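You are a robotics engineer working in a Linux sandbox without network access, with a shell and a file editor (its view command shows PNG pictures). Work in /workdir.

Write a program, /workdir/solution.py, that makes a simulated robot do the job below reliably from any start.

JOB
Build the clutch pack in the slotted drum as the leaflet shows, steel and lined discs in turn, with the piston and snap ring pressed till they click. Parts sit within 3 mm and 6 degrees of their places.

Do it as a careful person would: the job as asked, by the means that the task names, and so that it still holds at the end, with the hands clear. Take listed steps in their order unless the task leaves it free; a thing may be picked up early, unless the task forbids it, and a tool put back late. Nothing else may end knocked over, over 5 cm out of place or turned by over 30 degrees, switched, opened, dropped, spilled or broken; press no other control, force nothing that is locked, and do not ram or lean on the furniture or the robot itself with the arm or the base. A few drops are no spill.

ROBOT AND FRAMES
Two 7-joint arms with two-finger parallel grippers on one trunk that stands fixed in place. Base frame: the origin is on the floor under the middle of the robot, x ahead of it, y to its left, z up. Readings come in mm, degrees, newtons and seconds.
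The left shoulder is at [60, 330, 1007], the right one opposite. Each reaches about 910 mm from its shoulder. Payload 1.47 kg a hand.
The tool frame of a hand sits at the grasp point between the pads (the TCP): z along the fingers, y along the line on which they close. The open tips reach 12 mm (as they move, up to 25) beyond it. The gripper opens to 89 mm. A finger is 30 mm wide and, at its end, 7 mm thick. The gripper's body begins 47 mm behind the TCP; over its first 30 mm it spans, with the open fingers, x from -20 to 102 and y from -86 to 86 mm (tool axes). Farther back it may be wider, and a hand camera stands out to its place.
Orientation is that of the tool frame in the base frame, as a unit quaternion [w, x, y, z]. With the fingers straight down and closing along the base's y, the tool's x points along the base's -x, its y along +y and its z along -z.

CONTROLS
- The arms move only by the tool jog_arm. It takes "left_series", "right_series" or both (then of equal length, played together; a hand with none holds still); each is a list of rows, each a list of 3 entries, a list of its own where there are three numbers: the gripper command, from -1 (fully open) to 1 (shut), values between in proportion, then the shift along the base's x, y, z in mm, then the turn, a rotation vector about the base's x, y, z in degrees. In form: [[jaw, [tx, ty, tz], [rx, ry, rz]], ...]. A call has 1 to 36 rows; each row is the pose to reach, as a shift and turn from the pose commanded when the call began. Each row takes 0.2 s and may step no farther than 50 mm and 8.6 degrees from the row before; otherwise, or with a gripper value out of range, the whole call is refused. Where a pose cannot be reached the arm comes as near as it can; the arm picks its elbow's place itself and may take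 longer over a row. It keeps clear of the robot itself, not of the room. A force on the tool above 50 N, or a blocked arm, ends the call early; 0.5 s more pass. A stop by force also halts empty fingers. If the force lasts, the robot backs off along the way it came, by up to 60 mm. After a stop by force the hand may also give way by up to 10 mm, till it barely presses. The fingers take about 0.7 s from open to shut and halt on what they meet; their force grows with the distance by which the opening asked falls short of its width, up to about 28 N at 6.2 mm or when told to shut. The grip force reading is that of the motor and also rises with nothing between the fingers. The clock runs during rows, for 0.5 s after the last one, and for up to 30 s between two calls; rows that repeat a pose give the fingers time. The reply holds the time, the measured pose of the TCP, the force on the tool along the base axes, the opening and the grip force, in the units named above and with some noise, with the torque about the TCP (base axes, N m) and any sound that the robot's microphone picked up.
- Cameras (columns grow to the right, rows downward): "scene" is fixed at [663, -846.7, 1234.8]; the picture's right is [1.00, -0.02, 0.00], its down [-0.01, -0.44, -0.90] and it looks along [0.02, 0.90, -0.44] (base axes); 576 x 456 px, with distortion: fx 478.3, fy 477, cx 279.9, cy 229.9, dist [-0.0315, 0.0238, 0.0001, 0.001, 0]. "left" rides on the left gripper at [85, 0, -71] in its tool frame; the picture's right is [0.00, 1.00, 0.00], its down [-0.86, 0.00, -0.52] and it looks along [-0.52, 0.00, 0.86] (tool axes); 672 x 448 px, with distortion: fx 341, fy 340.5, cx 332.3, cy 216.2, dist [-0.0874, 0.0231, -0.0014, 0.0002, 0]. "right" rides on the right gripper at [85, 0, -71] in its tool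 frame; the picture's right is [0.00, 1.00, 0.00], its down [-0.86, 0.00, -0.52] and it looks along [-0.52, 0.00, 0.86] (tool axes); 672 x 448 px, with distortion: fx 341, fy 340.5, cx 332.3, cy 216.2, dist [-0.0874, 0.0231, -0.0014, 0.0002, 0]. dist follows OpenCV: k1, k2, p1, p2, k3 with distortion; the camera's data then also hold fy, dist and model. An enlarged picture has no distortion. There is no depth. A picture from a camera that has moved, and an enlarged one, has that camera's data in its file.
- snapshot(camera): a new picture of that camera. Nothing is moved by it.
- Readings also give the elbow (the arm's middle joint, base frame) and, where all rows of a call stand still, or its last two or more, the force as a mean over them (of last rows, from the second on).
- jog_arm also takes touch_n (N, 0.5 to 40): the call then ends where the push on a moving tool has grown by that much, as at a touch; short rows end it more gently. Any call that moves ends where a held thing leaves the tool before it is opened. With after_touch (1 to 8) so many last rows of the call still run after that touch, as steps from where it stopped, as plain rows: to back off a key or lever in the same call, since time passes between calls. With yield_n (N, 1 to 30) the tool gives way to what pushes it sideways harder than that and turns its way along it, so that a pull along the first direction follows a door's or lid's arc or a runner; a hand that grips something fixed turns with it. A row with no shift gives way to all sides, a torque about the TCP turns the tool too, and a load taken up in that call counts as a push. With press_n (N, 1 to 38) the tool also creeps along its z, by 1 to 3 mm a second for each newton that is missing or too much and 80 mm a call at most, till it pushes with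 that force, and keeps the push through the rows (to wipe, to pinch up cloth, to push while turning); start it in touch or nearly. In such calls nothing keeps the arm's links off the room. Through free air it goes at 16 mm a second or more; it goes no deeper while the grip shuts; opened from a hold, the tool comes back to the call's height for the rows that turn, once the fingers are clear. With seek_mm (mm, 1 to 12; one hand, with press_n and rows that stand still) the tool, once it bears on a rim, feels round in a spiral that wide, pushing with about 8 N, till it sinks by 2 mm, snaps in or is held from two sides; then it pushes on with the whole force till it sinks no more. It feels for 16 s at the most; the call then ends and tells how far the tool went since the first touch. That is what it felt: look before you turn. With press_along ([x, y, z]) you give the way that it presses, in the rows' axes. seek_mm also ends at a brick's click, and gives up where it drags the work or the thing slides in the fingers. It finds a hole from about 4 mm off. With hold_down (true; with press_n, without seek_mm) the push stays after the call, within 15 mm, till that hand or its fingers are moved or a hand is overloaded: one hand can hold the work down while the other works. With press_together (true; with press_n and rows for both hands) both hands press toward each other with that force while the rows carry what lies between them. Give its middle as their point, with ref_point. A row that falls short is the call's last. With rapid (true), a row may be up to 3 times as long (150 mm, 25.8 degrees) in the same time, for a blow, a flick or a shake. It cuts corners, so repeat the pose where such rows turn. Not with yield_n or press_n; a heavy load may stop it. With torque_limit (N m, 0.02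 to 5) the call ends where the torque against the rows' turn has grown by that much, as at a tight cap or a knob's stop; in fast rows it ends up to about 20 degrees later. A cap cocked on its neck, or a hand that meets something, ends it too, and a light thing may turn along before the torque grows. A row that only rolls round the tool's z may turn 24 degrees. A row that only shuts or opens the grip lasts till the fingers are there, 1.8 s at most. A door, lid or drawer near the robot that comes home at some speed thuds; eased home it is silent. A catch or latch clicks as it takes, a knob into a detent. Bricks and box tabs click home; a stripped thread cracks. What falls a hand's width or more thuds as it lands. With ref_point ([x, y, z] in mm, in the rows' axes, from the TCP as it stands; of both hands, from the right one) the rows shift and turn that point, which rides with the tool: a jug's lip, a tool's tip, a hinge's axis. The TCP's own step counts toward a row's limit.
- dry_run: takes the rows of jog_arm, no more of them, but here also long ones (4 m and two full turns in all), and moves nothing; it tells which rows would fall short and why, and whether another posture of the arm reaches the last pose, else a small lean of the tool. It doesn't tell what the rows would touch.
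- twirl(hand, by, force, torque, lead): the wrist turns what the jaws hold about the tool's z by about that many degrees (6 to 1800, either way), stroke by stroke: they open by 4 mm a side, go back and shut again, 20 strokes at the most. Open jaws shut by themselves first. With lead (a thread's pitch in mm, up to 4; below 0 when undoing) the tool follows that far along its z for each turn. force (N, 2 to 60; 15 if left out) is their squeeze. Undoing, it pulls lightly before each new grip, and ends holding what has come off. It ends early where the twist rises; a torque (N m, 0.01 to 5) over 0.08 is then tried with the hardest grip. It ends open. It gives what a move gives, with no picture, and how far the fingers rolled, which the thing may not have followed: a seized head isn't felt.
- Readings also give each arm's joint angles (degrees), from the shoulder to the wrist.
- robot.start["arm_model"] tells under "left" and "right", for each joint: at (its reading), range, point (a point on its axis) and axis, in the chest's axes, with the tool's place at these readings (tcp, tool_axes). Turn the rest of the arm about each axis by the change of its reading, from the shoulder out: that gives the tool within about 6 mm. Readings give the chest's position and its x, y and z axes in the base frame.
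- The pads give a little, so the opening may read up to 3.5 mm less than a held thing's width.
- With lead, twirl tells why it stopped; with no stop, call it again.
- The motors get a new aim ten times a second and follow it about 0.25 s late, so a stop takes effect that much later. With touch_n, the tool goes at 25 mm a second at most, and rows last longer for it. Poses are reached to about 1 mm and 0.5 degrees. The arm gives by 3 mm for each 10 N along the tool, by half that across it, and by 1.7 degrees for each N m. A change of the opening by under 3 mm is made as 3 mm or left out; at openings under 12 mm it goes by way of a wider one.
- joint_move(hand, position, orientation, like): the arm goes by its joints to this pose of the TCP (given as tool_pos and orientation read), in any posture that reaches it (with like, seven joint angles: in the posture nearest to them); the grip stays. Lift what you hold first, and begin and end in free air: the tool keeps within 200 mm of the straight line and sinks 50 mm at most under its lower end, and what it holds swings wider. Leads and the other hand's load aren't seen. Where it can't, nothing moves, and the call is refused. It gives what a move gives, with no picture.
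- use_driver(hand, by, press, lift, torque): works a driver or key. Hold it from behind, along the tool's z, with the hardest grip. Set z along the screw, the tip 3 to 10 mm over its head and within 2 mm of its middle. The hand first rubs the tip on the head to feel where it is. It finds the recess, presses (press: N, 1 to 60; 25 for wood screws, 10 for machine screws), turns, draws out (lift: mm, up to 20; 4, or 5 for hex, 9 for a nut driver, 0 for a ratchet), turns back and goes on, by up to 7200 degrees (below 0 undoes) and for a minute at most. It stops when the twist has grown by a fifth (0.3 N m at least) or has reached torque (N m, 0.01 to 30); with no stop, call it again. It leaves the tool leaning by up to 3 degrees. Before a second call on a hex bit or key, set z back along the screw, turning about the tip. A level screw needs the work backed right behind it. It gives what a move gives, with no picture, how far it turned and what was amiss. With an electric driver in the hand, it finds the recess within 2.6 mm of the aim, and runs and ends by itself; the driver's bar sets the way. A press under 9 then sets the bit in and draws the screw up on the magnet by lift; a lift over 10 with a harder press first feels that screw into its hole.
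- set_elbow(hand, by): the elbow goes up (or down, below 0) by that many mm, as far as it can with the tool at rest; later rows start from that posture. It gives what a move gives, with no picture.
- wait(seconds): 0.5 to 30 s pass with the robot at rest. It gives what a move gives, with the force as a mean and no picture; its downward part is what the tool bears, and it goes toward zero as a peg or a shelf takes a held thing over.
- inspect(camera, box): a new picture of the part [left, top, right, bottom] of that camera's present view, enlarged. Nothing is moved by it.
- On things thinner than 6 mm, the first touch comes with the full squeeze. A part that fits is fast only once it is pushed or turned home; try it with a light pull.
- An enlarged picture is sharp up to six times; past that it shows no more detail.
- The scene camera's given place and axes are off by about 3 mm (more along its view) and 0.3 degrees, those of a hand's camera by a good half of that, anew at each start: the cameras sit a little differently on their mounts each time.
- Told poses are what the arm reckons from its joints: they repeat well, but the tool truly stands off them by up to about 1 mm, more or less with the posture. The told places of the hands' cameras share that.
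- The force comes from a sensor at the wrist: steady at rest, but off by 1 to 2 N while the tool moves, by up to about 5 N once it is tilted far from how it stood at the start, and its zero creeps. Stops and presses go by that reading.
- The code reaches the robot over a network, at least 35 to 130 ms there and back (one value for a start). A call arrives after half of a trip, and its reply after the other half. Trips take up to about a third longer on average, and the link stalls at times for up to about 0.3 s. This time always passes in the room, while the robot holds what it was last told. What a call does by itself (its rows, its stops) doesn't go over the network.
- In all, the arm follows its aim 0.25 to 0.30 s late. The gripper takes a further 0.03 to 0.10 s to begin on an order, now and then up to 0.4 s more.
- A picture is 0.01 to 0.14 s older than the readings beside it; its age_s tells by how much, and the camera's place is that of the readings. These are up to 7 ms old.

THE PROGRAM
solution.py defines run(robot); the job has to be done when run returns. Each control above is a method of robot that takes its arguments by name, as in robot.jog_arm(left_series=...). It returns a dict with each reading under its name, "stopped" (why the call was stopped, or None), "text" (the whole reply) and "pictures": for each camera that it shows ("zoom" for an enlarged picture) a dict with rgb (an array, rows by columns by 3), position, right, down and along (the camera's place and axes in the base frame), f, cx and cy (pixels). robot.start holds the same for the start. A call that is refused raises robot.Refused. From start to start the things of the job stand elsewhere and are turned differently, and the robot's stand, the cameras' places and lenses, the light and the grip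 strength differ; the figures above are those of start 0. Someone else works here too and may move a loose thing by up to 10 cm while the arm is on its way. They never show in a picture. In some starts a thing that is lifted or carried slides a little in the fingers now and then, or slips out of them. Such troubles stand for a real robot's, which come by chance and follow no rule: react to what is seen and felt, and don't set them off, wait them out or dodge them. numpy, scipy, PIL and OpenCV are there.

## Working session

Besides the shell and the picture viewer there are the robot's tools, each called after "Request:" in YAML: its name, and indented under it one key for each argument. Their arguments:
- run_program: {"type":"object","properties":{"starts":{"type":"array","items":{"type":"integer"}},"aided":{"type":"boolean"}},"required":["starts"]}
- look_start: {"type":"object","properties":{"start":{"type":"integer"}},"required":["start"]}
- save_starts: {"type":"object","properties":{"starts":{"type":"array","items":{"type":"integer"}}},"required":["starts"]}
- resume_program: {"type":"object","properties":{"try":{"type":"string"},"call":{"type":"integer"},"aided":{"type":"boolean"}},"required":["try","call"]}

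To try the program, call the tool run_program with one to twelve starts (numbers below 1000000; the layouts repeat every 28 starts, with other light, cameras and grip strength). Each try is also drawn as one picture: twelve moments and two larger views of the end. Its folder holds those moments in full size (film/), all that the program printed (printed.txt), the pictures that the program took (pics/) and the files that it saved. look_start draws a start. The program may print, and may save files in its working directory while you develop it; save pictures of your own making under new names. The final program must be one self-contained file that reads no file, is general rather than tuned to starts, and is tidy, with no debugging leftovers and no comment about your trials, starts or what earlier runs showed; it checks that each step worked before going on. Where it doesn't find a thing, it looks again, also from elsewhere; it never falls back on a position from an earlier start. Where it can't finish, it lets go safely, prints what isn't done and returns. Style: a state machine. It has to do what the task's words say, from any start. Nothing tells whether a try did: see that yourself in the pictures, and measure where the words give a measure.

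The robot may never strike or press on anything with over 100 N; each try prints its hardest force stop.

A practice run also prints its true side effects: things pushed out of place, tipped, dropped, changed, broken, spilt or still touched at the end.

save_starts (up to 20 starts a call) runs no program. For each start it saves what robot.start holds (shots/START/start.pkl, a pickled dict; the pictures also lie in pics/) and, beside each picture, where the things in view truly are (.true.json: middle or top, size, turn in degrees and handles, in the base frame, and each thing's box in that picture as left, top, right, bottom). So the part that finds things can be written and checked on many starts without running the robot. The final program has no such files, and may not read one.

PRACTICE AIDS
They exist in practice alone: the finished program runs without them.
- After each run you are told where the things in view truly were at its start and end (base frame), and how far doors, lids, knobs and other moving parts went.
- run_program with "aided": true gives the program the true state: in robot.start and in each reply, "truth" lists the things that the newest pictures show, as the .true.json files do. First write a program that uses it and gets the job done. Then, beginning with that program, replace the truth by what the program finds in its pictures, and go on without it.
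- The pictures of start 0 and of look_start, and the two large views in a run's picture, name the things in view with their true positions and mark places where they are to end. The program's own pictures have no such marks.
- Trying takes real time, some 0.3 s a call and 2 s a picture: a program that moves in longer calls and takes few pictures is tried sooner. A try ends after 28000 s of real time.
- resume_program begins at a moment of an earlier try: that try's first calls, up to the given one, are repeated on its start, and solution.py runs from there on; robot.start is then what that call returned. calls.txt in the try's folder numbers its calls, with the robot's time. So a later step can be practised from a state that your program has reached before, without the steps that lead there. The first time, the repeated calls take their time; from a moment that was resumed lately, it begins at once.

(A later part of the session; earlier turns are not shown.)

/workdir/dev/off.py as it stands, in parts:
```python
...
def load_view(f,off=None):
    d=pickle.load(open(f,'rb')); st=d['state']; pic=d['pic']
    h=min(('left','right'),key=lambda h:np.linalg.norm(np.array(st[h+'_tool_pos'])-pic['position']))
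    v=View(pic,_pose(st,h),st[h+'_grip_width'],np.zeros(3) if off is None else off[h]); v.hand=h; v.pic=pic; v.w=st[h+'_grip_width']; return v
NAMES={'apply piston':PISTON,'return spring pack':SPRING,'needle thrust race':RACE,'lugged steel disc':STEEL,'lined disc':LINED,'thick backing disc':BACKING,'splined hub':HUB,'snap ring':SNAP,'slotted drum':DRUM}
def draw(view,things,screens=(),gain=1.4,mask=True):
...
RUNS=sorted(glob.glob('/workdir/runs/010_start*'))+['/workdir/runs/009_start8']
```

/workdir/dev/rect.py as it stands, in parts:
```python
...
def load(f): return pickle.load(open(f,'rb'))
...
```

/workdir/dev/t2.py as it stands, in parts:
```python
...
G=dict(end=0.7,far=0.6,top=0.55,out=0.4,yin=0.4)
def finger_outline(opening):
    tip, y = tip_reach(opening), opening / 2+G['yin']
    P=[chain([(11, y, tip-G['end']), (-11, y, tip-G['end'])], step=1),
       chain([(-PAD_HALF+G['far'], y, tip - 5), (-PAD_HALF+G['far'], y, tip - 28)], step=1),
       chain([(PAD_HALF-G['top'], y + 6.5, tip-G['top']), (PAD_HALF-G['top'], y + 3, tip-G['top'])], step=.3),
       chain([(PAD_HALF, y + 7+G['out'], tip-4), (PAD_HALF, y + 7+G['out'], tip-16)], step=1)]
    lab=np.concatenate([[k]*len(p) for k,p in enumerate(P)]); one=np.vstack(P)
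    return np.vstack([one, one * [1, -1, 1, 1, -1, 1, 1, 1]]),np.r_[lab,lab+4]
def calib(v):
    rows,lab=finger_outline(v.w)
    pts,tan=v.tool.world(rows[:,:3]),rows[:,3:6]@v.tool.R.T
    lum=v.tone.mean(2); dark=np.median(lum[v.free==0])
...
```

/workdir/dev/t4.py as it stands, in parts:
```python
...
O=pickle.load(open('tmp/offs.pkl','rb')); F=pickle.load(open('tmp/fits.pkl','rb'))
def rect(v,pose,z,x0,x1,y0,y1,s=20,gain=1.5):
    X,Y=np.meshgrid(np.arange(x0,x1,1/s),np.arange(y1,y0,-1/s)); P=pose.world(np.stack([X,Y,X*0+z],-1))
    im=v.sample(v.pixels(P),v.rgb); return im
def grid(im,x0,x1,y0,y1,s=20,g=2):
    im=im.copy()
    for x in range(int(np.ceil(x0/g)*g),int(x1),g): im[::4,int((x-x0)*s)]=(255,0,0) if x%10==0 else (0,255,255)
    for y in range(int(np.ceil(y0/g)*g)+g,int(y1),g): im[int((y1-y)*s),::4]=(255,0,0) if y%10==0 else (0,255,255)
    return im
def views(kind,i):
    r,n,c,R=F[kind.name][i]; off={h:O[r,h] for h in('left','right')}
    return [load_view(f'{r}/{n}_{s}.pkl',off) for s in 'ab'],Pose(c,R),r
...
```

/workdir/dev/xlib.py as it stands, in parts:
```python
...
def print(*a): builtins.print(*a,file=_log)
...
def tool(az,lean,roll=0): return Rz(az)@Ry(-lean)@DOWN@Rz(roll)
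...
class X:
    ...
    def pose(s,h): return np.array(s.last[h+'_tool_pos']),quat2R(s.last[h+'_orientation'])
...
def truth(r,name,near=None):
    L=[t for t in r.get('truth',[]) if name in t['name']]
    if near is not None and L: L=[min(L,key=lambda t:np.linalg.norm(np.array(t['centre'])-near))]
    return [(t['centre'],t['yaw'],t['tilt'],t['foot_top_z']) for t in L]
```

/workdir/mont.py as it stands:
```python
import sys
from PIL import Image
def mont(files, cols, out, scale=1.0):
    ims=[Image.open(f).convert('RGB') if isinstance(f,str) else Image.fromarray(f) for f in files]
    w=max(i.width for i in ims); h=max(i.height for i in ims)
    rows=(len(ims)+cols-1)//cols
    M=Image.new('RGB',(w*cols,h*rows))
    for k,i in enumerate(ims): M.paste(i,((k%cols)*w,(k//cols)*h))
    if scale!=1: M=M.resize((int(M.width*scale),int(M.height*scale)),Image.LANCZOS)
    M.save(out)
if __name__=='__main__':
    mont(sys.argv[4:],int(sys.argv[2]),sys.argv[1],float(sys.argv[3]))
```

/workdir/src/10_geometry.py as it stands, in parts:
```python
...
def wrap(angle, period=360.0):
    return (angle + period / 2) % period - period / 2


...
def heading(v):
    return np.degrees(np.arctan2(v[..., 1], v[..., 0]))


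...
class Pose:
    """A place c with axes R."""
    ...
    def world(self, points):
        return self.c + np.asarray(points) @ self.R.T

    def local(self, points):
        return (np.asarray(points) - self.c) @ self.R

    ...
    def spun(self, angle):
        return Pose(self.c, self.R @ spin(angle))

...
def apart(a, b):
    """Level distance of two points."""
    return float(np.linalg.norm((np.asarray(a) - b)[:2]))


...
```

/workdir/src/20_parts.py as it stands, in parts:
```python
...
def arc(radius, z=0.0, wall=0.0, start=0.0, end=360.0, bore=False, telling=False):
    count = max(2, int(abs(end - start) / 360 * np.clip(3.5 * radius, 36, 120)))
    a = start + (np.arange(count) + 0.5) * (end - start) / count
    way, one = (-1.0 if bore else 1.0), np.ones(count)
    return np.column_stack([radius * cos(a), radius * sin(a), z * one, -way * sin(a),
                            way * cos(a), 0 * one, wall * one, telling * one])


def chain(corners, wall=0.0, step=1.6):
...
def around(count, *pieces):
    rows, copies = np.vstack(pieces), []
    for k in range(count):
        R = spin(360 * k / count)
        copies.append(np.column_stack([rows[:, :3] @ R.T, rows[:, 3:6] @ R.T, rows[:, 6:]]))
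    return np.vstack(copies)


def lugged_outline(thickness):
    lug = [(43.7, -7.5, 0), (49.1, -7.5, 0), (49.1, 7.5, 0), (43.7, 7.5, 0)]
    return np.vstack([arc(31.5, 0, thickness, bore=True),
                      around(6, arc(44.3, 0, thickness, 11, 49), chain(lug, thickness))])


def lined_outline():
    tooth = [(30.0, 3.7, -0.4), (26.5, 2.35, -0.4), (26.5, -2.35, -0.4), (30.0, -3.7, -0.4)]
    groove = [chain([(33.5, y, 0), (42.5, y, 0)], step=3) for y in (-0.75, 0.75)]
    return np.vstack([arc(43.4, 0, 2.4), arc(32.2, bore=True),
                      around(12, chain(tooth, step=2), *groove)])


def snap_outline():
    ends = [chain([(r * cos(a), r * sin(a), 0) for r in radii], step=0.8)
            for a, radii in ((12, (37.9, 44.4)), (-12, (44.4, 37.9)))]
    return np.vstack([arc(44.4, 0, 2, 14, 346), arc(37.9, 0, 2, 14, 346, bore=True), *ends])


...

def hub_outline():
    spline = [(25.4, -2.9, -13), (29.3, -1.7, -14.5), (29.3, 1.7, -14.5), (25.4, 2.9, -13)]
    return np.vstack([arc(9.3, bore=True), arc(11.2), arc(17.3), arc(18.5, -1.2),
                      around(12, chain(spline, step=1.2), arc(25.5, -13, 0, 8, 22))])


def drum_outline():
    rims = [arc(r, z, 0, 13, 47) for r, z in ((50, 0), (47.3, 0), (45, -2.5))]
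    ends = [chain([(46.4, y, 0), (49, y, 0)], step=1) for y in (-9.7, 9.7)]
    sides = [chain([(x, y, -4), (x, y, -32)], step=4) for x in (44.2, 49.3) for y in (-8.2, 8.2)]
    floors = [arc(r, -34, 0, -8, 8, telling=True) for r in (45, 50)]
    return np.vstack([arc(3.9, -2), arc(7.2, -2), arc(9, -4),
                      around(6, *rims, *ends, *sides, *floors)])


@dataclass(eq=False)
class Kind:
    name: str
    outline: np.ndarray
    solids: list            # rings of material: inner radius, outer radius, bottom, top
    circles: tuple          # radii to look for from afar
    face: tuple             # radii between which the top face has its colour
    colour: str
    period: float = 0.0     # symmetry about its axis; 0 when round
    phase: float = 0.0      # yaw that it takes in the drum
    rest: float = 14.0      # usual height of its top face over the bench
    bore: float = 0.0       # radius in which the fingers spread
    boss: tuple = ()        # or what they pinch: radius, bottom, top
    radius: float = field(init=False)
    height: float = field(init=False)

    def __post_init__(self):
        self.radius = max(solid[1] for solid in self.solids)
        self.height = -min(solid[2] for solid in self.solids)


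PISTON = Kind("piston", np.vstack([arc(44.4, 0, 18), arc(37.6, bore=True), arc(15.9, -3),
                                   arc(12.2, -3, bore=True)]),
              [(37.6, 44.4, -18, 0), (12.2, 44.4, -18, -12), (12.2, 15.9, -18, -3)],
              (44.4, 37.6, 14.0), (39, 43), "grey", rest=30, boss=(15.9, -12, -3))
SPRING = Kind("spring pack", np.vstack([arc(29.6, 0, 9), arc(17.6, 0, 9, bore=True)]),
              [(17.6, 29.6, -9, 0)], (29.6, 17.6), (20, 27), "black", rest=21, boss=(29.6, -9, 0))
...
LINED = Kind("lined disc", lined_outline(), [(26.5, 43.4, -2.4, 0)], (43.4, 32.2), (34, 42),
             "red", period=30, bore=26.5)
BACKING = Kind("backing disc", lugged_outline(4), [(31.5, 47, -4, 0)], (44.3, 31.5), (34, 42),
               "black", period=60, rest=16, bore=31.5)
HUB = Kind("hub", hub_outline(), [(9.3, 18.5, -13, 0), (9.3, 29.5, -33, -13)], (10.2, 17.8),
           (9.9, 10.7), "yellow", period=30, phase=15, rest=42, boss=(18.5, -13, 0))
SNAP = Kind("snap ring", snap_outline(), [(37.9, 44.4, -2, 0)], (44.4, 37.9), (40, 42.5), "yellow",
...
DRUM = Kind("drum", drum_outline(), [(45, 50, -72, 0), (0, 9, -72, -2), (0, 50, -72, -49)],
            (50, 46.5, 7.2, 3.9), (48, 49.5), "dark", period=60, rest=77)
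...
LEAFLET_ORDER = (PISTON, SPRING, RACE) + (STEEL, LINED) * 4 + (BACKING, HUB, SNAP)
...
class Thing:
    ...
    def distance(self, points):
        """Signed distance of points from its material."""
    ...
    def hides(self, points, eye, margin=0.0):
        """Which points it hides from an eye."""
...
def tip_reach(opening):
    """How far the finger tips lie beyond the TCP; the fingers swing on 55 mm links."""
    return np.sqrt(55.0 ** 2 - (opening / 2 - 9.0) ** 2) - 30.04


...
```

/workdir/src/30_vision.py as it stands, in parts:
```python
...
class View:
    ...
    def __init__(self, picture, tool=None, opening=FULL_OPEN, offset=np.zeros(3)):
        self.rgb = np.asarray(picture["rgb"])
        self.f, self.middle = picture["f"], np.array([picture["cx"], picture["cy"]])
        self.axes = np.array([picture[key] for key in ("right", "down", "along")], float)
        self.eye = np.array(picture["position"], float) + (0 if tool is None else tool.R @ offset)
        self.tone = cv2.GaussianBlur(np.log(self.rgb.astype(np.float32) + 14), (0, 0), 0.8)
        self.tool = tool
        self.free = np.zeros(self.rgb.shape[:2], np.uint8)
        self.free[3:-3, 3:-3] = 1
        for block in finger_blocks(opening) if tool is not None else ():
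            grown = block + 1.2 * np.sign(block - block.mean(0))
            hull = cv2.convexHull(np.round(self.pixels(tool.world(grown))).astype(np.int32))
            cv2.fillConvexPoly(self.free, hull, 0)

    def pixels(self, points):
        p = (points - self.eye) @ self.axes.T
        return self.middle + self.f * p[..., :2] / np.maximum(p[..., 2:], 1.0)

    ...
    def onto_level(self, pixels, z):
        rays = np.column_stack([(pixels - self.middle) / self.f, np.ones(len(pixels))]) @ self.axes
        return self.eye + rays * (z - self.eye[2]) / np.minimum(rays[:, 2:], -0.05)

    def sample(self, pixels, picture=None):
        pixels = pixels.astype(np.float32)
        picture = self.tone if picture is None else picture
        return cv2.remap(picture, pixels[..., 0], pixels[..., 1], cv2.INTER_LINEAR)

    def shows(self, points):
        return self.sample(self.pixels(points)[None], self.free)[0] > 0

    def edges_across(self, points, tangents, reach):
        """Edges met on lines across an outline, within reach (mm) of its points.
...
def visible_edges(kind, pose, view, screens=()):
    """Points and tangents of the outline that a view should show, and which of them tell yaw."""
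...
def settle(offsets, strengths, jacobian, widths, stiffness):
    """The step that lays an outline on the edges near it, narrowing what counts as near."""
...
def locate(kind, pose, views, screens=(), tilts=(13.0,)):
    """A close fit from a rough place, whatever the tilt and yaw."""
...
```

View /workdir/tmp/a.png

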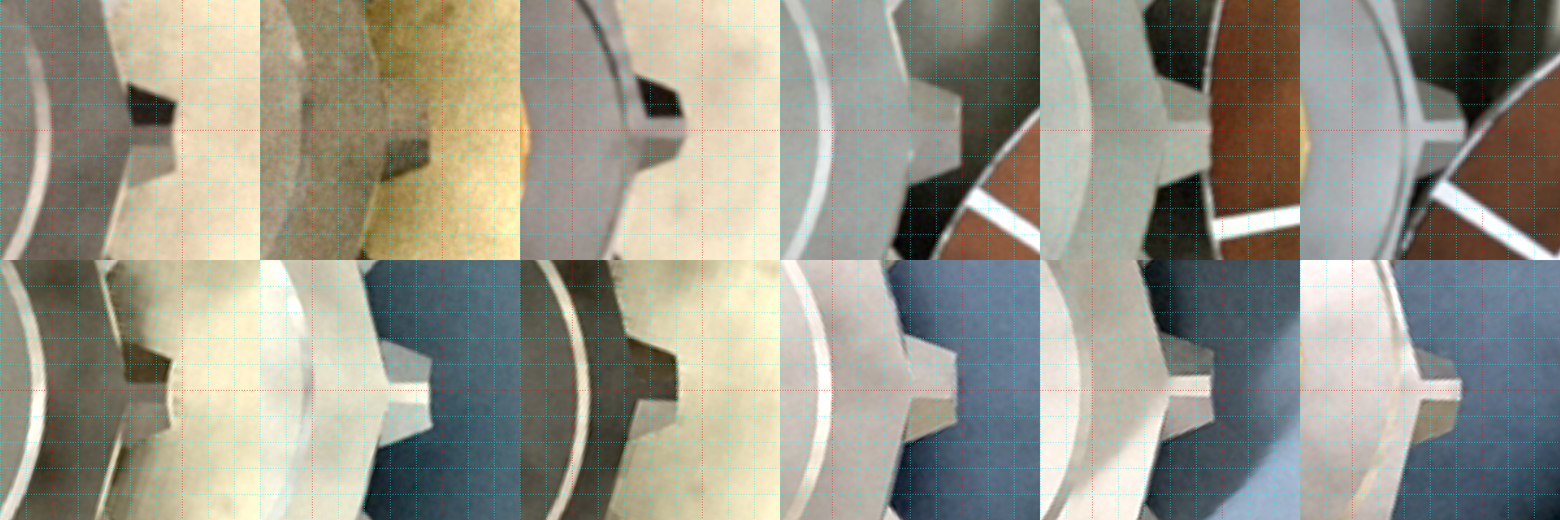

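```bash
cd /workdir && python3 - <<'EOF'
import re
s=open('src/20_parts.py').read()
old=s[s.index('def hub_outline'):s.index('def drum_outline')]
new='''def hub_outline():
    flanks = [(25.4, -4.1, -15.5), (29.3, -2.7, -15.5), (29.3, -0.7, -13), (29.3, 0.7, -13),
              (29.3, 2.7, -15.5), (25.4, 4.1, -15.5)]
    ridge = [chain([(26.2, y, -13), (29, y, -13)], step=1.2) for y in (-0.75, 0.75)]
    return np.vstack([arc(9.3, bore=True), arc(11.2), arc(17.3), arc(18.5, -1.2),
                      around(12, chain(flanks, step=1.2), *ridge, arc(25.5, -13, 0, 10, 20))])


'''
open('src/20_parts.py','w').write(s.replace(old,new))
EOF
python3 dev/t1.py 2>tmp/t1.txt | grep -A1 hub
cat > dev/t5.py <<'EOF'
__name__='x'
exec(open('/workdir/dev/t4.py').read())
for kind in NAMES.values():
    acc={}
    for i in range(len(F[kind.name])):
        vs,p,r=views(kind,i)
        for v in vs:
            pts,tan,tell=visible_edges(kind,p,v)
            o,s,sw=v.edges_across(pts,tan,0.9)
            b=np.argmax(s,1); off=o[np.arange(len(o)),b]; q=s.max(1)
            L=p.local(pts); swl=sw@p.R; rad=np.hypot(L[:,0],L[:,1]); a=wrap(heading(L),kind.period or 360)
            er=np.column_stack([L[:,0]/rad,L[:,1]/rad,0*rad]); et=np.column_stack([-er[:,1],er[:,0],0*rad])
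            tl=tan@p.R
            for j in range(len(pts)):
                radial=abs(tl[j]@et[j])>.7
                if radial: key=('r',round(rad[j]*(1 if tell[j] else 10))/(1 if tell[j] else 10),round(L[j,2],1),bool(tell[j])); g=swl[j]@er[j]
                else: key=('t',round(rad[j]/5)*5,round(L[j,2]/10)*10,round(abs(sin(a[j])*rad[j]))); g=swl[j]@et[j]*np.sign(a[j])
                if abs(g)>.4: acc.setdefault(key,[]).append((off[j]/g,q[j]))
    print(kind.name)
    for key in sorted(acc):
        a=np.array(acc[key]); good=a[:,1]>.5
        if len(a)>40: print('  ',key[0],*[float(x) for x in key[1:]],'n',len(a),'hit',good.mean().round(2),'off',np.percentile(a[good,0],[25,50,75]))
EOF
python3 dev/t5.py
```

```text
hub          med [  0.34   0.54  -0.18   0.32  -0.43   0.11   0.38 -14.2    0.53] 
             std [ 0.66  0.55  0.87  0.76  0.55  0.77  0.5  14.22  0.03] minsc 0.48
piston
   r 12.2 -3.0 0.0 n 1092 hit 0.98 off [-0.41 -0.21 -0.08]
   r 15.9 -3.0 0.0 n 1430 hit 0.96 off [-0.2  -0.07  0.03]
   r 37.6 -0.0 0.0 n 2765 hit 0.83 off [0.17 0.3  0.45]
   r 44.4 -18.0 0.0 n 248 hit 1.0 off [-0.85 -0.63 -0.34]
   r 44.4 -0.0 0.0 n 2736 hit 0.97 off [-0.37 -0.13  0.  ]
spring pack
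   r 17.6 -9.0 0.0 n 1025 hit 1.0 off [0.3  0.53 0.69]
   r 17.6 -0.0 0.0 n 1586 hit 1.0 off [-0.3   0.01  0.23]
   r 29.6 -9.0 0.0 n 345 hit 1.0 off [-0.4  -0.3  -0.19]
   r 29.6 0.0 0.0 n 2584 hit 1.0 off [-0.15 -0.05  0.07]
thrust race
   r 9.3 -3.5 0.0 n 236 hit 1.0 off [0.16 0.22 0.32]
   r 9.3 0.0 0.0 n 936 hit 1.0 off [-0.12 -0.03  0.13]
   r 10.8 -0.0 0.0 n 962 hit 1.0 off [-0.52  0.02  0.2 ]
   r 15.5 -0.0 0.0 n 1404 hit 1.0 off [0.03 0.17 0.41]
   r 17.0 -3.5 0.0 n 247 hit 0.98 off [-0.66 -0.04  0.05]
   r 17.0 -0.0 0.0 n 1534 hit 0.97 off [-0.42 -0.16 -0.  ]
   t 15.0 0.0 1.0 n 624 hit 1.0 off [-0.7   0.    0.11]
steel disc
   r 31.5 -2.4 0.0 n 1197 hit 0.93 off [0.08 0.33 0.96]
   r 31.5 0.0 0.0 n 5353 hit 0.97 off [-0.33 -0.14 -0.  ]
   r 44.3 -0.0 0.0 n 3270 hit 0.95 off [-0.17 -0.    0.13]
   r 49.0 -0.0 1.0 n 1977 hit 0.94 off [-0.29 -0.11  0.01]
   r 50.0 0.0 1.0 n 560 hit 0.92 off [-0.28 -0.12  0.01]
   t 45.0 0.0 7.0 n 588 hit 0.94 off [-0.08  0.11  0.31]
   t 45.0 0.0 8.0 n 570 hit 0.94 off [-0.03  0.16  0.35]
   t 50.0 0.0 7.0 n 322 hit 0.95 off [-0.14  0.04  0.29]
   t 50.0 0.0 8.0 n 277 hit 0.9 off [-0.06  0.12  0.33]
lined disc
   r 27.0 -0.4 1.0 n 1247 hit 0.97 off [0.11 0.22 0.3 ]
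   r 32.2 -0.0 0.0 n 5423 hit 0.98 off [-0.02  0.03  0.11]
   r 43.4 -2.4 0.0 n 45 hit 0.93 off [-0.71 -0.64 -0.52]
   r 43.4 -0.0 0.0 n 5491 hit 0.99 off [-0.18 -0.07  0.02]
   t 30.0 0.0 3.0 n 1221 hit 0.97 off [-0.17 -0.06  0.02]
   t 35.0 0.0 1.0 n 1130 hit 0.97 off [-0.13 -0.05  0.  ]
   t 40.0 0.0 1.0 n 2168 hit 0.98 off [-0.06  0.    0.06]
backing disc
   r 31.5 -4.0 0.0 n 1238 hit 0.98 off [0.05 0.27 0.79]
   r 31.5 0.0 0.0 n 2671 hit 1.0 off [-0.07  0.04  0.17]
   r 44.3 -0.0 0.0 n 1696 hit 1.0 off [-0.19 -0.06  0.02]
   r 49.0 -0.0 1.0 n 927 hit 1.0 off [-0.33 -0.24 -0.15]
   r 50.0 -0.0 1.0 n 269 hit 1.0 off [-0.34 -0.25 -0.17]
   t 45.0 0.0 7.0 n 279 hit 1.0 off [0.05 0.16 0.28]
   t 45.0 0.0 8.0 n 276 hit 1.0 off [0.04 0.15 0.29]
   t 50.0 0.0 7.0 n 161 hit 1.0 off [0.03 0.14 0.3 ]
   t 50.0 0.0 8.0 n 140 hit 1.0 off [0.04 0.14 0.29]
hub
   r 9.3 0.0 0.0 n 936 hit 0.99 off [-0.41 -0.18 -0.02]
   r 11.2 -0.0 0.0 n 1014 hit 1.0 off [-0.16  0.03  0.23]
   r 17.3 0.0 0.0 n 1560 hit 0.75 off [0.54 0.74 0.91]
   r 18.5 -1.2 0.0 n 1647 hit 0.92 off [0.03 0.35 0.66]
   r 25.5 -13.0 0.0 n 616 hit 0.94 off [-0.2  -0.02  0.2 ]
   r 29.0 -13.0 1.0 n 309 hit 0.91 off [-0.22 -0.08  0.1 ]
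   t 25.0 -10.0 1.0 n 618 hit 0.81 off [-0.12 -0.    0.12]
   t 30.0 -20.0 3.0 n 93 hit 0.89 off [0.24 0.42 0.61]
   t 30.0 -10.0 1.0 n 703 hit 0.84 off [-0.14  0.02  0.16]
snap ring
   r 37.9 -2.0 0.0 n 537 hit 0.98 off [0.46 0.98 1.08]
   r 37.9 -0.0 0.0 n 2522 hit 0.98 off [0.   0.16 0.46]
   r 44.4 -0.0 0.0 n 2499 hit 0.98 off [-0.15 -0.01  0.07]
   t 40.0 0.0 8.0 n 196 hit 0.96 off [-0.02  0.04  0.1 ]
   t 40.0 0.0 9.0 n 98 hit 0.97 off [-0.02  0.03  0.08]
   t 45.0 0.0 9.0 n 100 hit 0.97 off [-0.02  0.03  0.09]
drum
   r 3.9 -2.0 0.0 n 1872 hit 0.99 off [-0.23 -0.08 -0.  ]
   r 7.2 -2.0 0.0 n 1872 hit 0.93 off [-0.04  0.03  0.15]
   r 9.0 -4.0 0.0 n 1757 hit 0.94 off [-0.05  0.04  0.23]
   r 45.0 -34.0 1.0 n 1172 hit 0.97 off [0.05 0.26 0.51]
   r 45.0 -2.5 0.0 n 3104 hit 0.97 off [-0.23 -0.09  0.01]
   r 47.3 0.0 0.0 n 3069 hit 0.89 off [-0.64 -0.56 -0.45]
   r 50.0 -34.0 1.0 n 130 hit 1.0 off [0.1  0.2  0.29]
   r 50.0 0.0 0.0 n 3093 hit 0.98 off [0.   0.08 0.22]
   t 45.0 -30.0 8.0 n 472 hit 0.89 off [-0.01  0.25  0.54]
   t 45.0 -20.0 8.0 n 504 hit 0.94 off [-0.08  0.16  0.44]
   t 45.0 -10.0 8.0 n 797 hit 0.98 off [-0.09  0.13  0.43]
   t 50.0 0.0 10.0 n 1068 hit 0.74 off [-0.53  0.31  0.75]
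```

```bash
cd /workdir && cat > dev/t6.py <<'EOF'
__name__='x'
exec(open('/workdir/dev/t4.py').read())
ims=[]
for i in (0,3,8):
    vs,p,r=views(DRUM,i); p=p.spun(wrap(-90-p.yaw,60))
    e=p.local(vs[0].eye); a=round(heading(e)/60)*60; print(e)
    for k,v in((0,vs[0]),(180,vs[0]),(180,vs[1]),(0,vs[1])):
        im=rect(v,p.spun(a+k),0,38,58,-16,16).astype(float); im=np.clip((im-im.min())/(np.percentile(im,95)-im.min()),0,1)**.6*255
        ims.append(grid(im.astype(np.uint8),38,58,-16,16))
mont(ims,6,'tmp/a.png',.6)
vs,p,r=views(DRUM,3)
mont([draw(v,[Thing(DRUM,p)],gain=2) for v in vs],2,'tmp/b.png')
EOF
python3 dev/t6.py
```

```text
[-21.49  -3.5  194.78]
[-13.28 -17.63 192.84]
[-24.22  -1.36 192.61]
```

View /workdir/tmp/a.png

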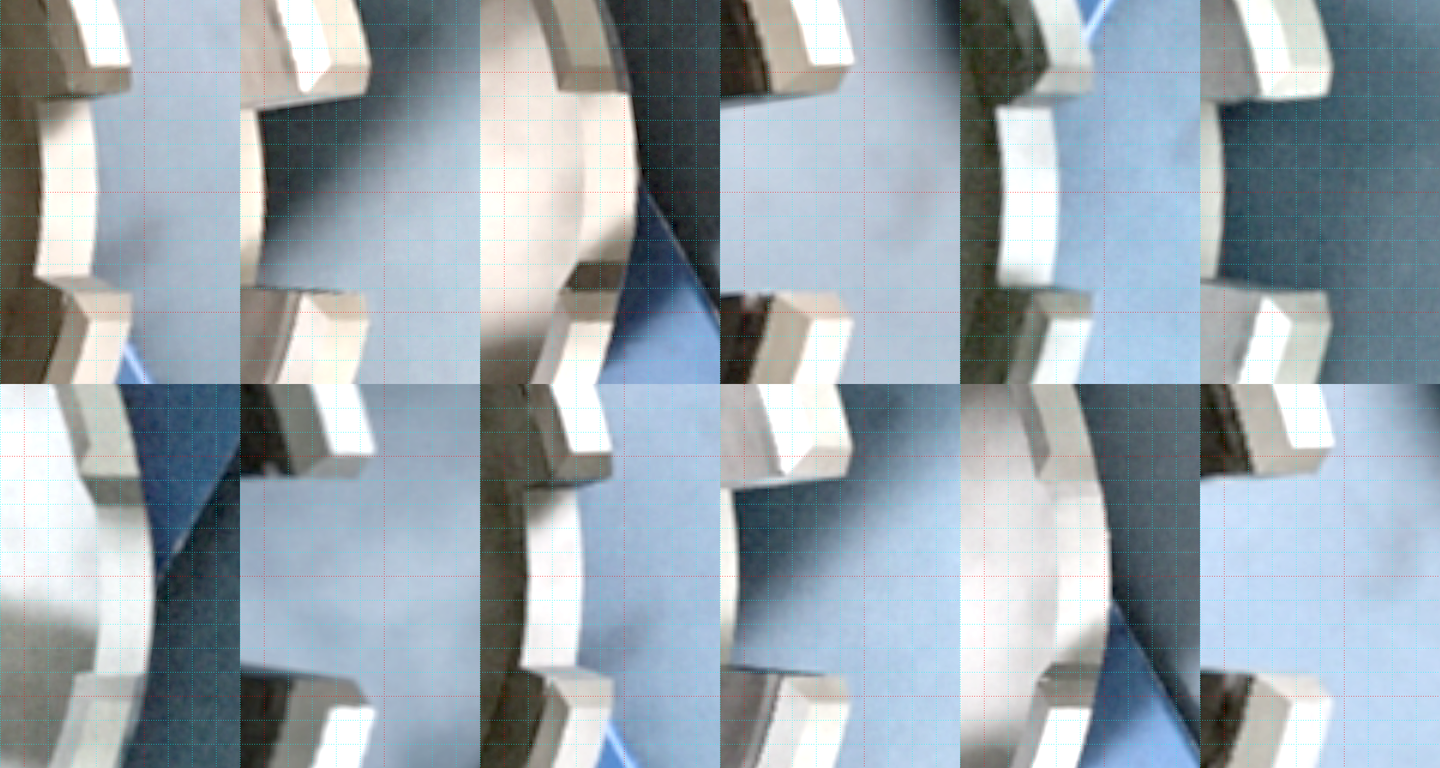

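View /workdir/tmp/b.png

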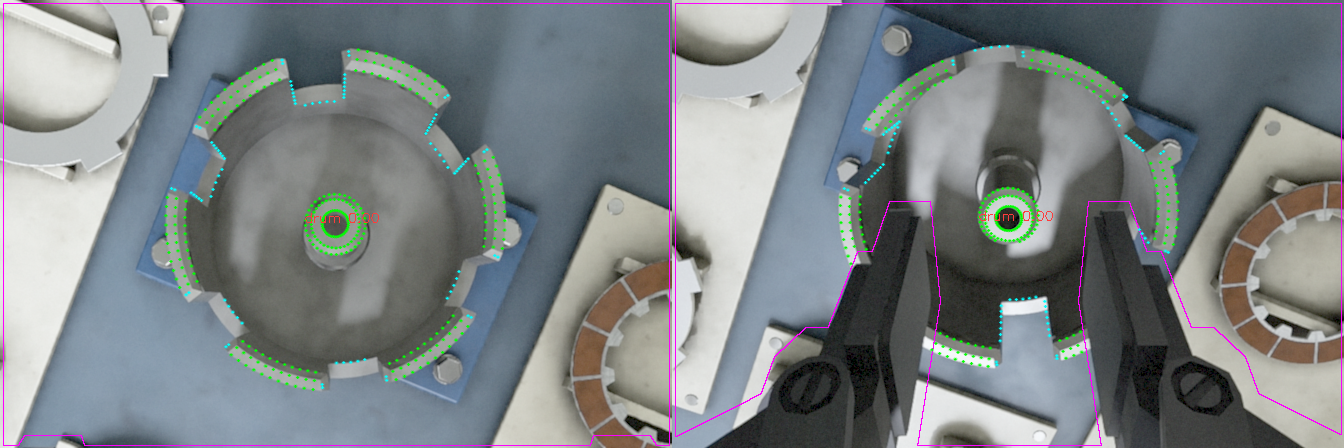

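```bash
cd /workdir && python3 - <<'EOF'
s=open('src/20_parts.py').read()
def rep(a,b):
    global s
    assert a in s,a
    s=s.replace(a,b)
rep("lug = [(43.7, -7.5, 0), (49.1, -7.5, 0), (49.1, 7.5, 0), (43.7, 7.5, 0)]","lug = [(43.7, -7.6, 0), (48.9, -7.6, 0), (48.9, 7.6, 0), (43.7, 7.6, 0)]")
rep("(26.5, 2.35, -0.4), (26.5, -2.35, -0.4)","(26.7, 2.35, -0.4), (26.7, -2.35, -0.4)")
rep("arc(9.3, bore=True), arc(11.2), arc(17.3), arc(18.5, -1.2),","arc(9.2, bore=True), arc(11.2), arc(18.0), arc(19.0, -1.0),")
rep("[(25.4, -4.1, -15.5), (29.3, -2.7, -15.5), (29.3, -0.7, -13), (29.3, 0.7, -13),\n              (29.3, 2.7, -15.5), (25.4, 4.1, -15.5)]","[(25.4, -4.3, -15.5), (29.3, -2.9, -15.5), (29.3, -0.7, -13), (29.3, 0.7, -13),\n              (29.3, 2.9, -15.5), (25.4, 4.3, -15.5)]")
rep("((50, 0), (47.3, 0), (45, -2.5))","((50.1, 0), (46.8, 0), (45, -2.2))")
rep("ends = [chain([(46.4, y, 0), (49, y, 0)], step=1) for y in (-9.7, 9.7)]","ends = [chain([(45.5, y, z), (49, y, z)], step=1)\n            for y, z in ((-10.5, 0), (10.5, 0), (-8.4, -2.2), (8.4, -2.2))]")
rep("for y in (-8.2, 8.2)]","for y in (-8.4, 8.4)]")
rep("for r in (45, 50)]","for r in (45.1, 50.1)]")
rep("np.vstack([arc(44.4, 0, 18), arc(37.6, bore=True), arc(15.9, -3),\n                                   arc(12.2, -3, bore=True)])","np.vstack([arc(44.3, 0, 16.5), arc(37.9, bore=True), arc(15.9, -3),\n                                   arc(12.0, -3, bore=True)])")
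rep("[(37.6, 44.4, -18, 0), (12.2, 44.4, -18, -12), (12.2, 15.9, -18, -3)]","[(37.9, 44.3, -18, 0), (12, 44.3, -18, -12), (12, 15.9, -18, -3)]")
rep("arc(29.6, 0, 9), arc(17.6, 0, 9, bore=True)","arc(29.6, 0, 8.4), arc(17.6, 0, 8.4, bore=True)")
rep("[(9.3, 18.5, -13, 0), (9.3, 29.5, -33, -13)]","[(9.3, 19, -13, 0), (9.3, 29.5, -33, -13)]")
rep("boss=(18.5, -13, 0)","boss=(19, -13, 0)")
rep("arc(44.4, 0, 2, 14, 346), arc(37.9, 0, 2, 14, 346, bore=True)","arc(44.4, 0, 1.5, 14, 346), arc(38, 0, 1.5, 14, 346, bore=True)")
rep("bore=26.5","bore=26.7")
s+='''def finger_outline(opening):
    """The edges of both fingers that stand out against the room in the hand's camera."""
    tip, y = tip_reach(opening), opening / 2 + 0.4
    one = np.vstack([chain([(11, y, tip - 0.7), (-11, y, tip - 0.7)], step=1),
                     chain([(-14.4, y, tip - 5), (-14.4, y, tip - 28)], step=1),
                     chain([(14.45, y + 6.5, tip - 0.55), (14.45, y + 3, tip - 0.55)], step=0.3),
                     chain([(15, y + 7.4, tip - 4), (15, y + 7.4, tip - 16)], step=1)])
    return np.vstack([one, one * [1, -1, 1, 1, -1, 1, 1, 1]])


'''
open('src/20_parts.py','w').write(s)
s=open('src/30_vision.py').read()
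s+='''def camera_offset(view, opening):
    """Where the camera truly sits against its told place (tool axes), and how well that fits."""
    rows = finger_outline(opening)
    points, tangents = view.tool.world(rows[:, :3]), rows[:, 3:6] @ view.tool.R.T
    light = view.tone.mean(2)
    black = np.median(light[view.free == 0])
    view.tone = np.clip(light, black + 0.35, black + 0.85)[..., None].repeat(3, 2)
    shift = np.zeros(3)
    for width in (3, 2, 1.2, 0.6, 0.3, 0.2):
        edges = view.edges_across(points + shift, tangents, 2.5 * width + 0.3)
        shift += settle(*edges, width * np.linspace(1, 0.7, 4), np.full(3, 0.05))
    strengths = view.edges_across(points + shift, tangents, 0.5)[1]
    return -shift @ view.tool.R, float(strengths.max(1).mean())


def face_colour(kind, pose, views, screens=()):
    """Lightness (0 for the picture's brightest parts), redness and yellowness of the top face."""
    angles = np.arange(0, 360, 4.0)
    ring = np.column_stack([cos(angles), sin(angles), 0 * angles])
    points = pose.world(np.vstack([ring * r for r in np.linspace(*kind.face, 3)]))
    tones = [np.zeros((0, 3))]
    for view in views:
        seen = view.shows(points) & ~np.any([s.hides(points, view.eye, 1) for s in screens], 0)
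        tones.append(view.sample(view.pixels(points)[None])[0][seen] - view.white)
    tones = np.vstack(tones)
    if len(tones) < 20:
        return None
    red, green, blue = tones.T
    return np.median([green, red - green, green - blue], 1)


'''
s=s.replace("        self.tool = tool\n","        self.white = np.percentile(self.tone[::4, ::4, 1], 92)\n        self.tool = tool\n")
open('src/30_vision.py','w').write(s)
EOF
python3 dev/t1.py 2>tmp/t1.txt
cat > dev/t7.py <<'EOF'
__name__='x'
exec(open('/workdir/dev/t4.py').read())
for kind in NAMES.values():
    A=[];S=[]
    for i in range(len(F[kind.name])):
        vs,p,r=views(kind,i); off={h:O[r,h] for h in('left','right')}
        for v in vs: A.append(face_colour(kind,p,[v]))
        for f in glob.glob(r+'/sv_*.pkl'):
            c=face_colour(kind,p,[load_view(f,off)])
            if c is not None: S.append(c)
    for n,a in(('close',A),('survey',S)):
        a=np.array(a); print(kind.name.ljust(13),n.ljust(7),*[np.percentile(a[:,j],[0,10,50,90,100]) for j in range(3)])
EOF
python3 dev/t7.py
```

```text
backing disc med [ 0.49  0.25  0.05  0.54 -0.25  0.09  0.35  0.01  0.79] 
             std [0.53 0.6  0.64 0.65 0.61 0.52 0.47 0.31 0.04] minsc 0.68
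drum         med [ 0.24 -0.06 -0.24  0.13 -0.25  0.25  0.    0.05  0.74] 
             std [0.55 0.63 1.04 0.66 0.64 0.95 0.   0.21 0.07] minsc 0.51
hub          med [  0.36   0.55  -0.05   0.3   -0.45   0.3    0.62 -14.2    0.7 ] 
             std [ 0.63  0.53  0.96  0.78  0.53  0.83  0.27 14.21  0.05] minsc 0.59
lined disc   med [ 0.09  0.55 -0.51  0.06 -0.47  0.53  0.23  0.17  0.88] 
             std [0.55 0.59 0.77 0.55 0.61 0.75 0.31 0.34 0.08] minsc 0.65
piston       med [ 0.21  0.15 -0.3   0.28 -0.18  0.19  0.63  0.    0.72] 
             std [0.5  0.62 0.69 0.62 0.63 0.57 0.61 0.24 0.05] minsc 0.62
thrust race  med [  0.03   0.26  -0.36  -0.1   -0.27   0.49   1.45 -14.68   0.81] 
             std [ 0.44  0.47  0.95  0.58  0.39  0.9   0.7  14.78  0.03] minsc 0.76
snap ring    med [ 0.43  0.31  0.41  0.59 -0.39 -0.26  0.44  0.07  0.73] 
             std [0.48 0.74 0.45 0.54 0.75 0.39 0.97 2.58 0.05] minsc 0.64
spring pack  med [ 0.27 -0.08 -0.2   0.21 -0.22  0.35  1.41 -0.    0.78] 
             std [0.66 0.47 0.53 0.6  0.56 0.5  0.93 0.13 0.05] minsc 0.64
steel disc   med [ 0.32 -0.04 -0.22  0.25 -0.18  0.37  0.56  0.05  0.69] 
             std [0.55 0.57 0.52 0.58 0.61 0.43 0.57 0.29 0.06] minsc 0.51
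piston        close   [-0.27 -0.14 -0.08  0.01  0.06] [-0.04 -0.04  0.02  0.04  0.04] [-0.04 -0.01  0.04  0.06  0.07]
piston        survey  [-0.39 -0.28 -0.14  0.08  0.28] [-0.04 -0.04  0.02  0.04  0.05] [-0.05 -0.01  0.05  0.07  0.09]
spring pack   close   [-1.74 -1.65 -1.55 -1.41 -1.35] [-0.06 -0.05  0.01  0.05  0.06] [-0.21 -0.15 -0.09 -0.06 -0.04]
spring pack   survey  [-1.98 -1.76 -1.43 -1.21 -1.14] [-0.06 -0.04  0.    0.05  0.07] [-0.2  -0.15 -0.09 -0.06 -0.03]
thrust race   close   [-0.83 -0.78 -0.59 -0.04 -0.03] [0.01 0.03 0.25 0.31 0.34] [0.21 0.25 0.63 0.69 0.72]
thrust race   survey  [-0.71 -0.51 -0.19 -0.1  -0.06] [0.06 0.09 0.13 0.17 0.23] [0.14 0.18 0.25 0.31 0.34]
steel disc    close   [-0.34 -0.24 -0.16 -0.05  0.01] [-0.04 -0.03  0.02  0.04  0.05] [-0.07 -0.03  0.01  0.04  0.06]
steel disc    survey  [-0.39 -0.3  -0.22  0.02  0.39] [-0.04 -0.03  0.01  0.05  0.06] [-0.07 -0.02  0.02  0.05  0.07]
lined disc    close   [-1.67 -1.48 -1.31 -1.18 -1.1 ] [0.4  0.44 0.48 0.53 0.55] [0.25 0.32 0.37 0.43 0.44]
lined disc    survey  [-1.58 -1.44 -1.28 -0.95 -0.85] [0.23 0.35 0.43 0.48 0.51] [0.11 0.22 0.31 0.35 0.4 ]
backing disc  close   [-1.91 -1.8  -1.68 -1.45 -1.23] [-0.07 -0.05  0.01  0.05  0.07] [-0.21 -0.14 -0.08 -0.04 -0.02]
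backing disc  survey  [-1.96 -1.91 -1.77 -1.42 -1.38] [-0.08 -0.05  0.    0.05  0.08] [-0.22 -0.14 -0.08 -0.04 -0.01]
hub           close   [-0.97 -0.85 -0.61  0.    0.39] [0.07 0.14 0.28 0.32 0.35] [0.29 0.55 0.68 0.73 0.77]
hub           survey  [-0.81 -0.66 -0.55 -0.41 -0.07] [0.11 0.16 0.2  0.25 0.25] [0.29 0.41 0.44 0.49 0.52]
snap ring     close   [-0.62 -0.53 -0.35 -0.17 -0.08] [0.09 0.1  0.16 0.22 0.24] [0.52 0.6  0.74 0.78 0.84]
snap ring     survey  [-0.56 -0.43 -0.21 -0.06  0.11] [0.02 0.09 0.15 0.21 0.23] [0.32 0.59 0.66 0.73 0.76]
drum          close   [-0.94 -0.75 -0.68 -0.63 -0.44] [-0.04 -0.02  0.02  0.06  0.07] [-0.06 -0.01  0.03  0.07  0.08]
drum          survey  [-1.22 -1.04 -0.76 -0.67 -0.64] [-0.04 -0.03  0.02  0.06  0.07] [-0.06  0.    0.05  0.08  0.09]
```

```bash
cd /workdir && python3 - <<'EOF'
s=open('src/20_parts.py').read()
def rep(a,b):
    global s
    assert a in s,a
    s=s.replace(a,b)
rep('''@dataclass(eq=False)
class Kind:''','''# Least and greatest lightness, redness and yellowness
GREY = (-0.9, -0.13, -0.2), (9, 0.13, 0.2)
BLACK = (-9, -0.16, -9), (-0.9, 0.16, 0.1)
RED = (-9, 0.18, 0.03), (-0.4, 9, 9)
BRASS = (-1.3, -0.05, 0.22), (9, 0.42, 9)
AMBER = (-1.2, -0.02, 0.11), (9, 0.42, 9)
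IRON = (-9, -0.15, -0.2), (9, 0.15, 0.22)


@dataclass(eq=False)
class Kind:''')
rep("    colour: str\n","    colour: tuple\n")
for a,b in(('"grey"','GREY'),('"black"','BLACK'),('"red"','RED'),('"yellow"','BRASS'),('"amber"','AMBER'),('"dark"','IRON')): s=s.replace(a,b)
rep("(44.4, 37.6, 14.0)","(44.3, 37.9, 14.0)")
rep("(10.2, 17.8)","(10.2, 18.5)")
open('src/20_parts.py','w').write(s)
open('src/35_finding.py','w').write('''def has_colour(thing, views, screens=()):
    colour = face_colour(thing.kind, thing.pose, views, screens)
    least, most = thing.kind.colour
    return colour is not None and bool(np.all((colour > least) & (colour < most)))


def circle_peaks(view, kind, bench):
    """Places where a view, laid flat at the kind's usual height, shows the kind's circles."""
    z = bench + kind.rest
    rows, columns = view.free.shape
    corners = view.onto_level(np.array([[0, 0], [columns, 0], [0, rows], [columns, rows]]), z)
    low = np.maximum(corners.min(0), view.eye - 400)[:2]
    high = np.minimum(corners.max(0), view.eye + 400)[:2]
    x, y = np.meshgrid(np.arange(low[0], high[0]), np.arange(low[1], high[1]))
    pixels = view.pixels(np.dstack([x, y, np.full(x.shape, z)]))
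    tone = view.sample(pixels)
    seen = cv2.erode(view.sample(pixels, view.free), np.ones((5, 5), np.uint8))
    dx, dy = (cv2.Sobel(tone, cv2.CV_32F, *order) / 4 for order in ((1, 0), (0, 1)))
    weight = seen / ((dx * dx + dy * dy).sum(2) + 0.15 ** 2)
    ways = (dx * dx - dy * dy).sum(2) * weight, 2 * (dx * dy).sum(2) * weight

    reach = int(max(kind.circles)) + 5
    u, v = np.meshgrid(*[np.arange(-reach, reach + 1.0)] * 2)
    radius, twice = np.hypot(u, v), 2 * np.arctan2(v, u)
    rings = sum(np.exp(-0.5 * ((radius - r) / (0.8 + 0.02 * r)) ** 2) / r for r in kind.circles)
    score = sum(cv2.filter2D(way, -1, rings * wave / rings.sum(), borderType=cv2.BORDER_CONSTANT)
                for way, wave in zip(ways, (np.cos(twice), np.sin(twice))))
    peaks = (score == cv2.dilate(score, np.ones((15, 15), np.uint8))) & (score > 0.12)
    return [(s, np.array([a, b, z])) for s, a, b in zip(score[peaks], x[peaks], y[peaks])]


def showing(views, point):
    return [view for view in views if view.shows(point + 25 * np.vstack([np.eye(3), -np.eye(3)])).any()]


def clash(a, b):
    """Whether two things claim the same room."""
    if apart(a.pose.c, b.pose.c) > a.kind.radius + b.kind.radius:
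        return False
    angles = np.arange(0, 360, 10.0)
    shares = []
    for one, other in ((a, b), (b, a)):
        core = np.vstack([np.column_stack([cos(angles), sin(angles), 0 * angles]) * (r0 + r1) / 2
                          + UP * (z0 + z1) / 2 for r0, r1, z0, z1 in one.kind.solids])
        shares.append(np.mean(other.distance(one.pose.world(core)) < 1.5))
    return max(shares) > 0.3 or (apart(a.pose.c, b.pose.c) < 8 and abs(a.pose.c[2] - b.pose.c[2]) < 8)


def find_things(views, wanted, bench, known=()):
    """The things that the views show; wanted tells how many of each kind there may be."""
    guesses = []
    for kind, count in wanted.items():
        peaks = sorted((peak for view in views for peak in circle_peaks(view, kind, bench)),
                       key=lambda peak: -peak[0])
        places = []
        for _, place in peaks:
            if all(apart(place, other) > 12 for other in places):
                places.append(place)
        guesses += [Thing(kind, Pose(place)) for place in places[:14 + count]]

    found = list(known)
    for strict in (True, False):
        fits = []
        for guess in guesses:
            near = showing(views, guess.pose.c)
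            screens = [t for t in found if 8 < apart(t.pose.c, guess.pose.c) < 110]
            if (sum(t.kind is guess.kind for t in found[len(known):]) < wanted[guess.kind]
                    and not any(clash(guess, t) for t in found)
                    and (not strict or has_colour(guess, near, screens))):
                thing = locate(guess.kind, guess.pose, near, screens)
                if thing.score > (0.55 if strict else 0.42) and has_colour(thing, near, screens):
                    fits.append(thing)
        for thing in sorted(fits, key=lambda t: -t.score - 0.1 * len(t.kind.solids)):
            if (sum(t.kind is thing.kind for t in found[len(known):]) < wanted[thing.kind]
                    and not any(clash(thing, t) for t in found)):
                found.append(thing)
    return found[len(known):]


''')
EOF
cat > dev/t8.py <<'EOF'
exec(open('/workdir/dev/off.py').read())
O=pickle.load(open('tmp/offs.pkl','rb'))
from collections import Counter
W=dict(Counter(LEAFLET_ORDER)); W[DRUM]=1
for r in RUNS:
    if len(sys.argv)>1 and r.split('start')[1] not in sys.argv[1:]: continue
    off={h:O[r,h] for h in('left','right')}; T=[t for t in pickle.load(open(r+'/truth.pkl','rb')) if t['name'] in NAMES]
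    vs=[load_view(f,off) for f in sorted(glob.glob(r+'/sv_*.pkl'))]
    t0=time.time(); th=find_things(vs,W,750); dt=time.time()-t0
    out=[];used=set()
    for t in th:
        mid=t.pose.world([0,0,-t.kind.height/2]); c=[u for u in T if NAMES[u['name']] is t.kind and np.linalg.norm(mid-u['centre'])<12]
        if c:
            used.add(id(c[0])); e=mid-c[0]['centre']
            if np.linalg.norm(e)>3.5 or abs(t.pose.tilt-c[0]['tilt'])>4 or t.score<.55: out.append(f"{t.kind.name[:5]} e{e.round(0)} tilt {t.pose.tilt:.0f}/{c[0]['tilt']} sc {t.score:.2f}")
        elif t.kind is not DRUM or abs(mid[0]-745)>4: out.append(f"FALSE {t.kind.name} {mid.round()} {t.score:.2f} tilt {t.pose.tilt:.0f}")
    out+=[f"MISS {u['name']} {u['centre']} {u['tilt']}" for u in T if id(u) not in used]
    print(r[-7:],len(th),f'{dt:.1f}s',*out,sep=' | ')
    if len(sys.argv)>1: mont([draw(v,th,mask=False) for v in vs],3,'tmp/a.png',.8)
EOF
python3 dev/t8.py
```

```text
_start1 | 14 | 12.3s | pisto e[-0.  1. -3.] tilt 2/14 sc 0.49 | thrus e[ 0.  1. -2.] tilt 5/0 sc 0.50 | MISS lugged steel disc [619.0, 330.0, 770.0] 14
start10 | 15 | 12.3s | sprin e[-1. -1. -1.] tilt 4/0 sc 0.66 | hub e[0. 0. 1.] tilt 1/0 sc 0.51 | thrus e[ 1. -1.  1.] tilt 4/0 sc 0.51
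start11 | 14 | 15.7s | pisto e[ 2.  0. -0.] tilt 1/0 sc 0.54 | hub e[ 1. -1.  2.] tilt 1/0 sc 0.54 | thrus e[ 1. -1.  1.] tilt 2/0 sc 0.49 | steel e[ 1. -1. -1.] tilt 2/0 sc 0.45 | MISS lugged steel disc [755.0, 230.0, 763.0] 0
start12 | 13 | 13.3s | hub e[ 2.  1. -2.] tilt 19/19 sc 0.50 | steel e[ 2.  0. -1.] tilt 1/0 sc 0.51 | thrus e[ 2.  1. -1.] tilt 1/0 sc 0.50 | MISS lined disc [619.0, -199.0, 773.0] 19 | MISS lugged steel disc [618.0, 238.0, 763.0] 0
start13 | 14 | 11.4s | thrus e[-0.  0. -2.] tilt 3/0 sc 0.51 | MISS lugged steel disc [755.0, 230.0, 763.0] 0
_start2 | 15 | 12.6s | drum e[ 1.  1. -0.] tilt 0/0 sc 0.51 | steel e[-1. -0.  2.] tilt 0/0 sc 0.54 | thrus e[1. 0. 1.] tilt 10/0 sc 0.49
_start3 | 15 | 10.4s | sprin e[0. 0. 3.] tilt 2/0 sc 0.74 | thrus e[-0.  1.  3.] tilt 2/0 sc 0.55
_start4 | 14 | 11.9s | sprin e[-1.  0. -4.] tilt 3/0 sc 0.69 | thrus e[-0. -0. -2.] tilt 3/0 sc 0.53 | MISS lugged steel disc [620.0, 228.0, 763.0] 0
_start5 | 14 | 11.9s | snap  e[ 1.  2. -5.] tilt 10/19 sc 0.56 | thrus e[ 2.  1. -2.] tilt 6/0 sc 0.49 | MISS lugged steel disc [618.0, 279.0, 763.0] 0
_start6 | 14 | 12.1s | thrus e[-0. -0. -3.] tilt 5/0 sc 0.53 | MISS lugged steel disc [622.0, 227.0, 763.0] 0
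_start7 | 13 | 16.1s | hub e[-0.  1.  1.] tilt 1/0 sc 0.52 | thrus e[-1.  0. -1.] tilt 9/0 sc 0.52 | MISS lugged steel disc [620.0, 100.0, 763.0] 0 | MISS apply piston [588.0, 112.0, 773.0] 0
_start9 | 15 | 11.7s | sprin e[2. 0. 3.] tilt 4/0 sc 0.69 | thrus e[2. 0. 1.] tilt 4/0 sc 0.50
_start8 | 12 | 13.8s | steel e[2. 0. 0.] tilt 7/7 sc 0.52 | thrus e[-0.  0. -1.] tilt 3/0 sc 0.51 | MISS lined disc [729.0, -319.0, 762.0] 9 | MISS lugged steel disc [754.0, 130.0, 763.0] 0 | MISS snap ring [620.0, -557.0, 763.0] 0
```

```bash
cd /workdir && python3 dev/t8.py 7 >/dev/null; cp tmp/a.png tmp/a7.png; python3 dev/t8.py 8 >/dev/null; cp tmp/a.png tmp/a8.png; python3 mont.py tmp/a.png 1 .9 tmp/a7.png tmp/a8.png
```

```text
(no output)
```

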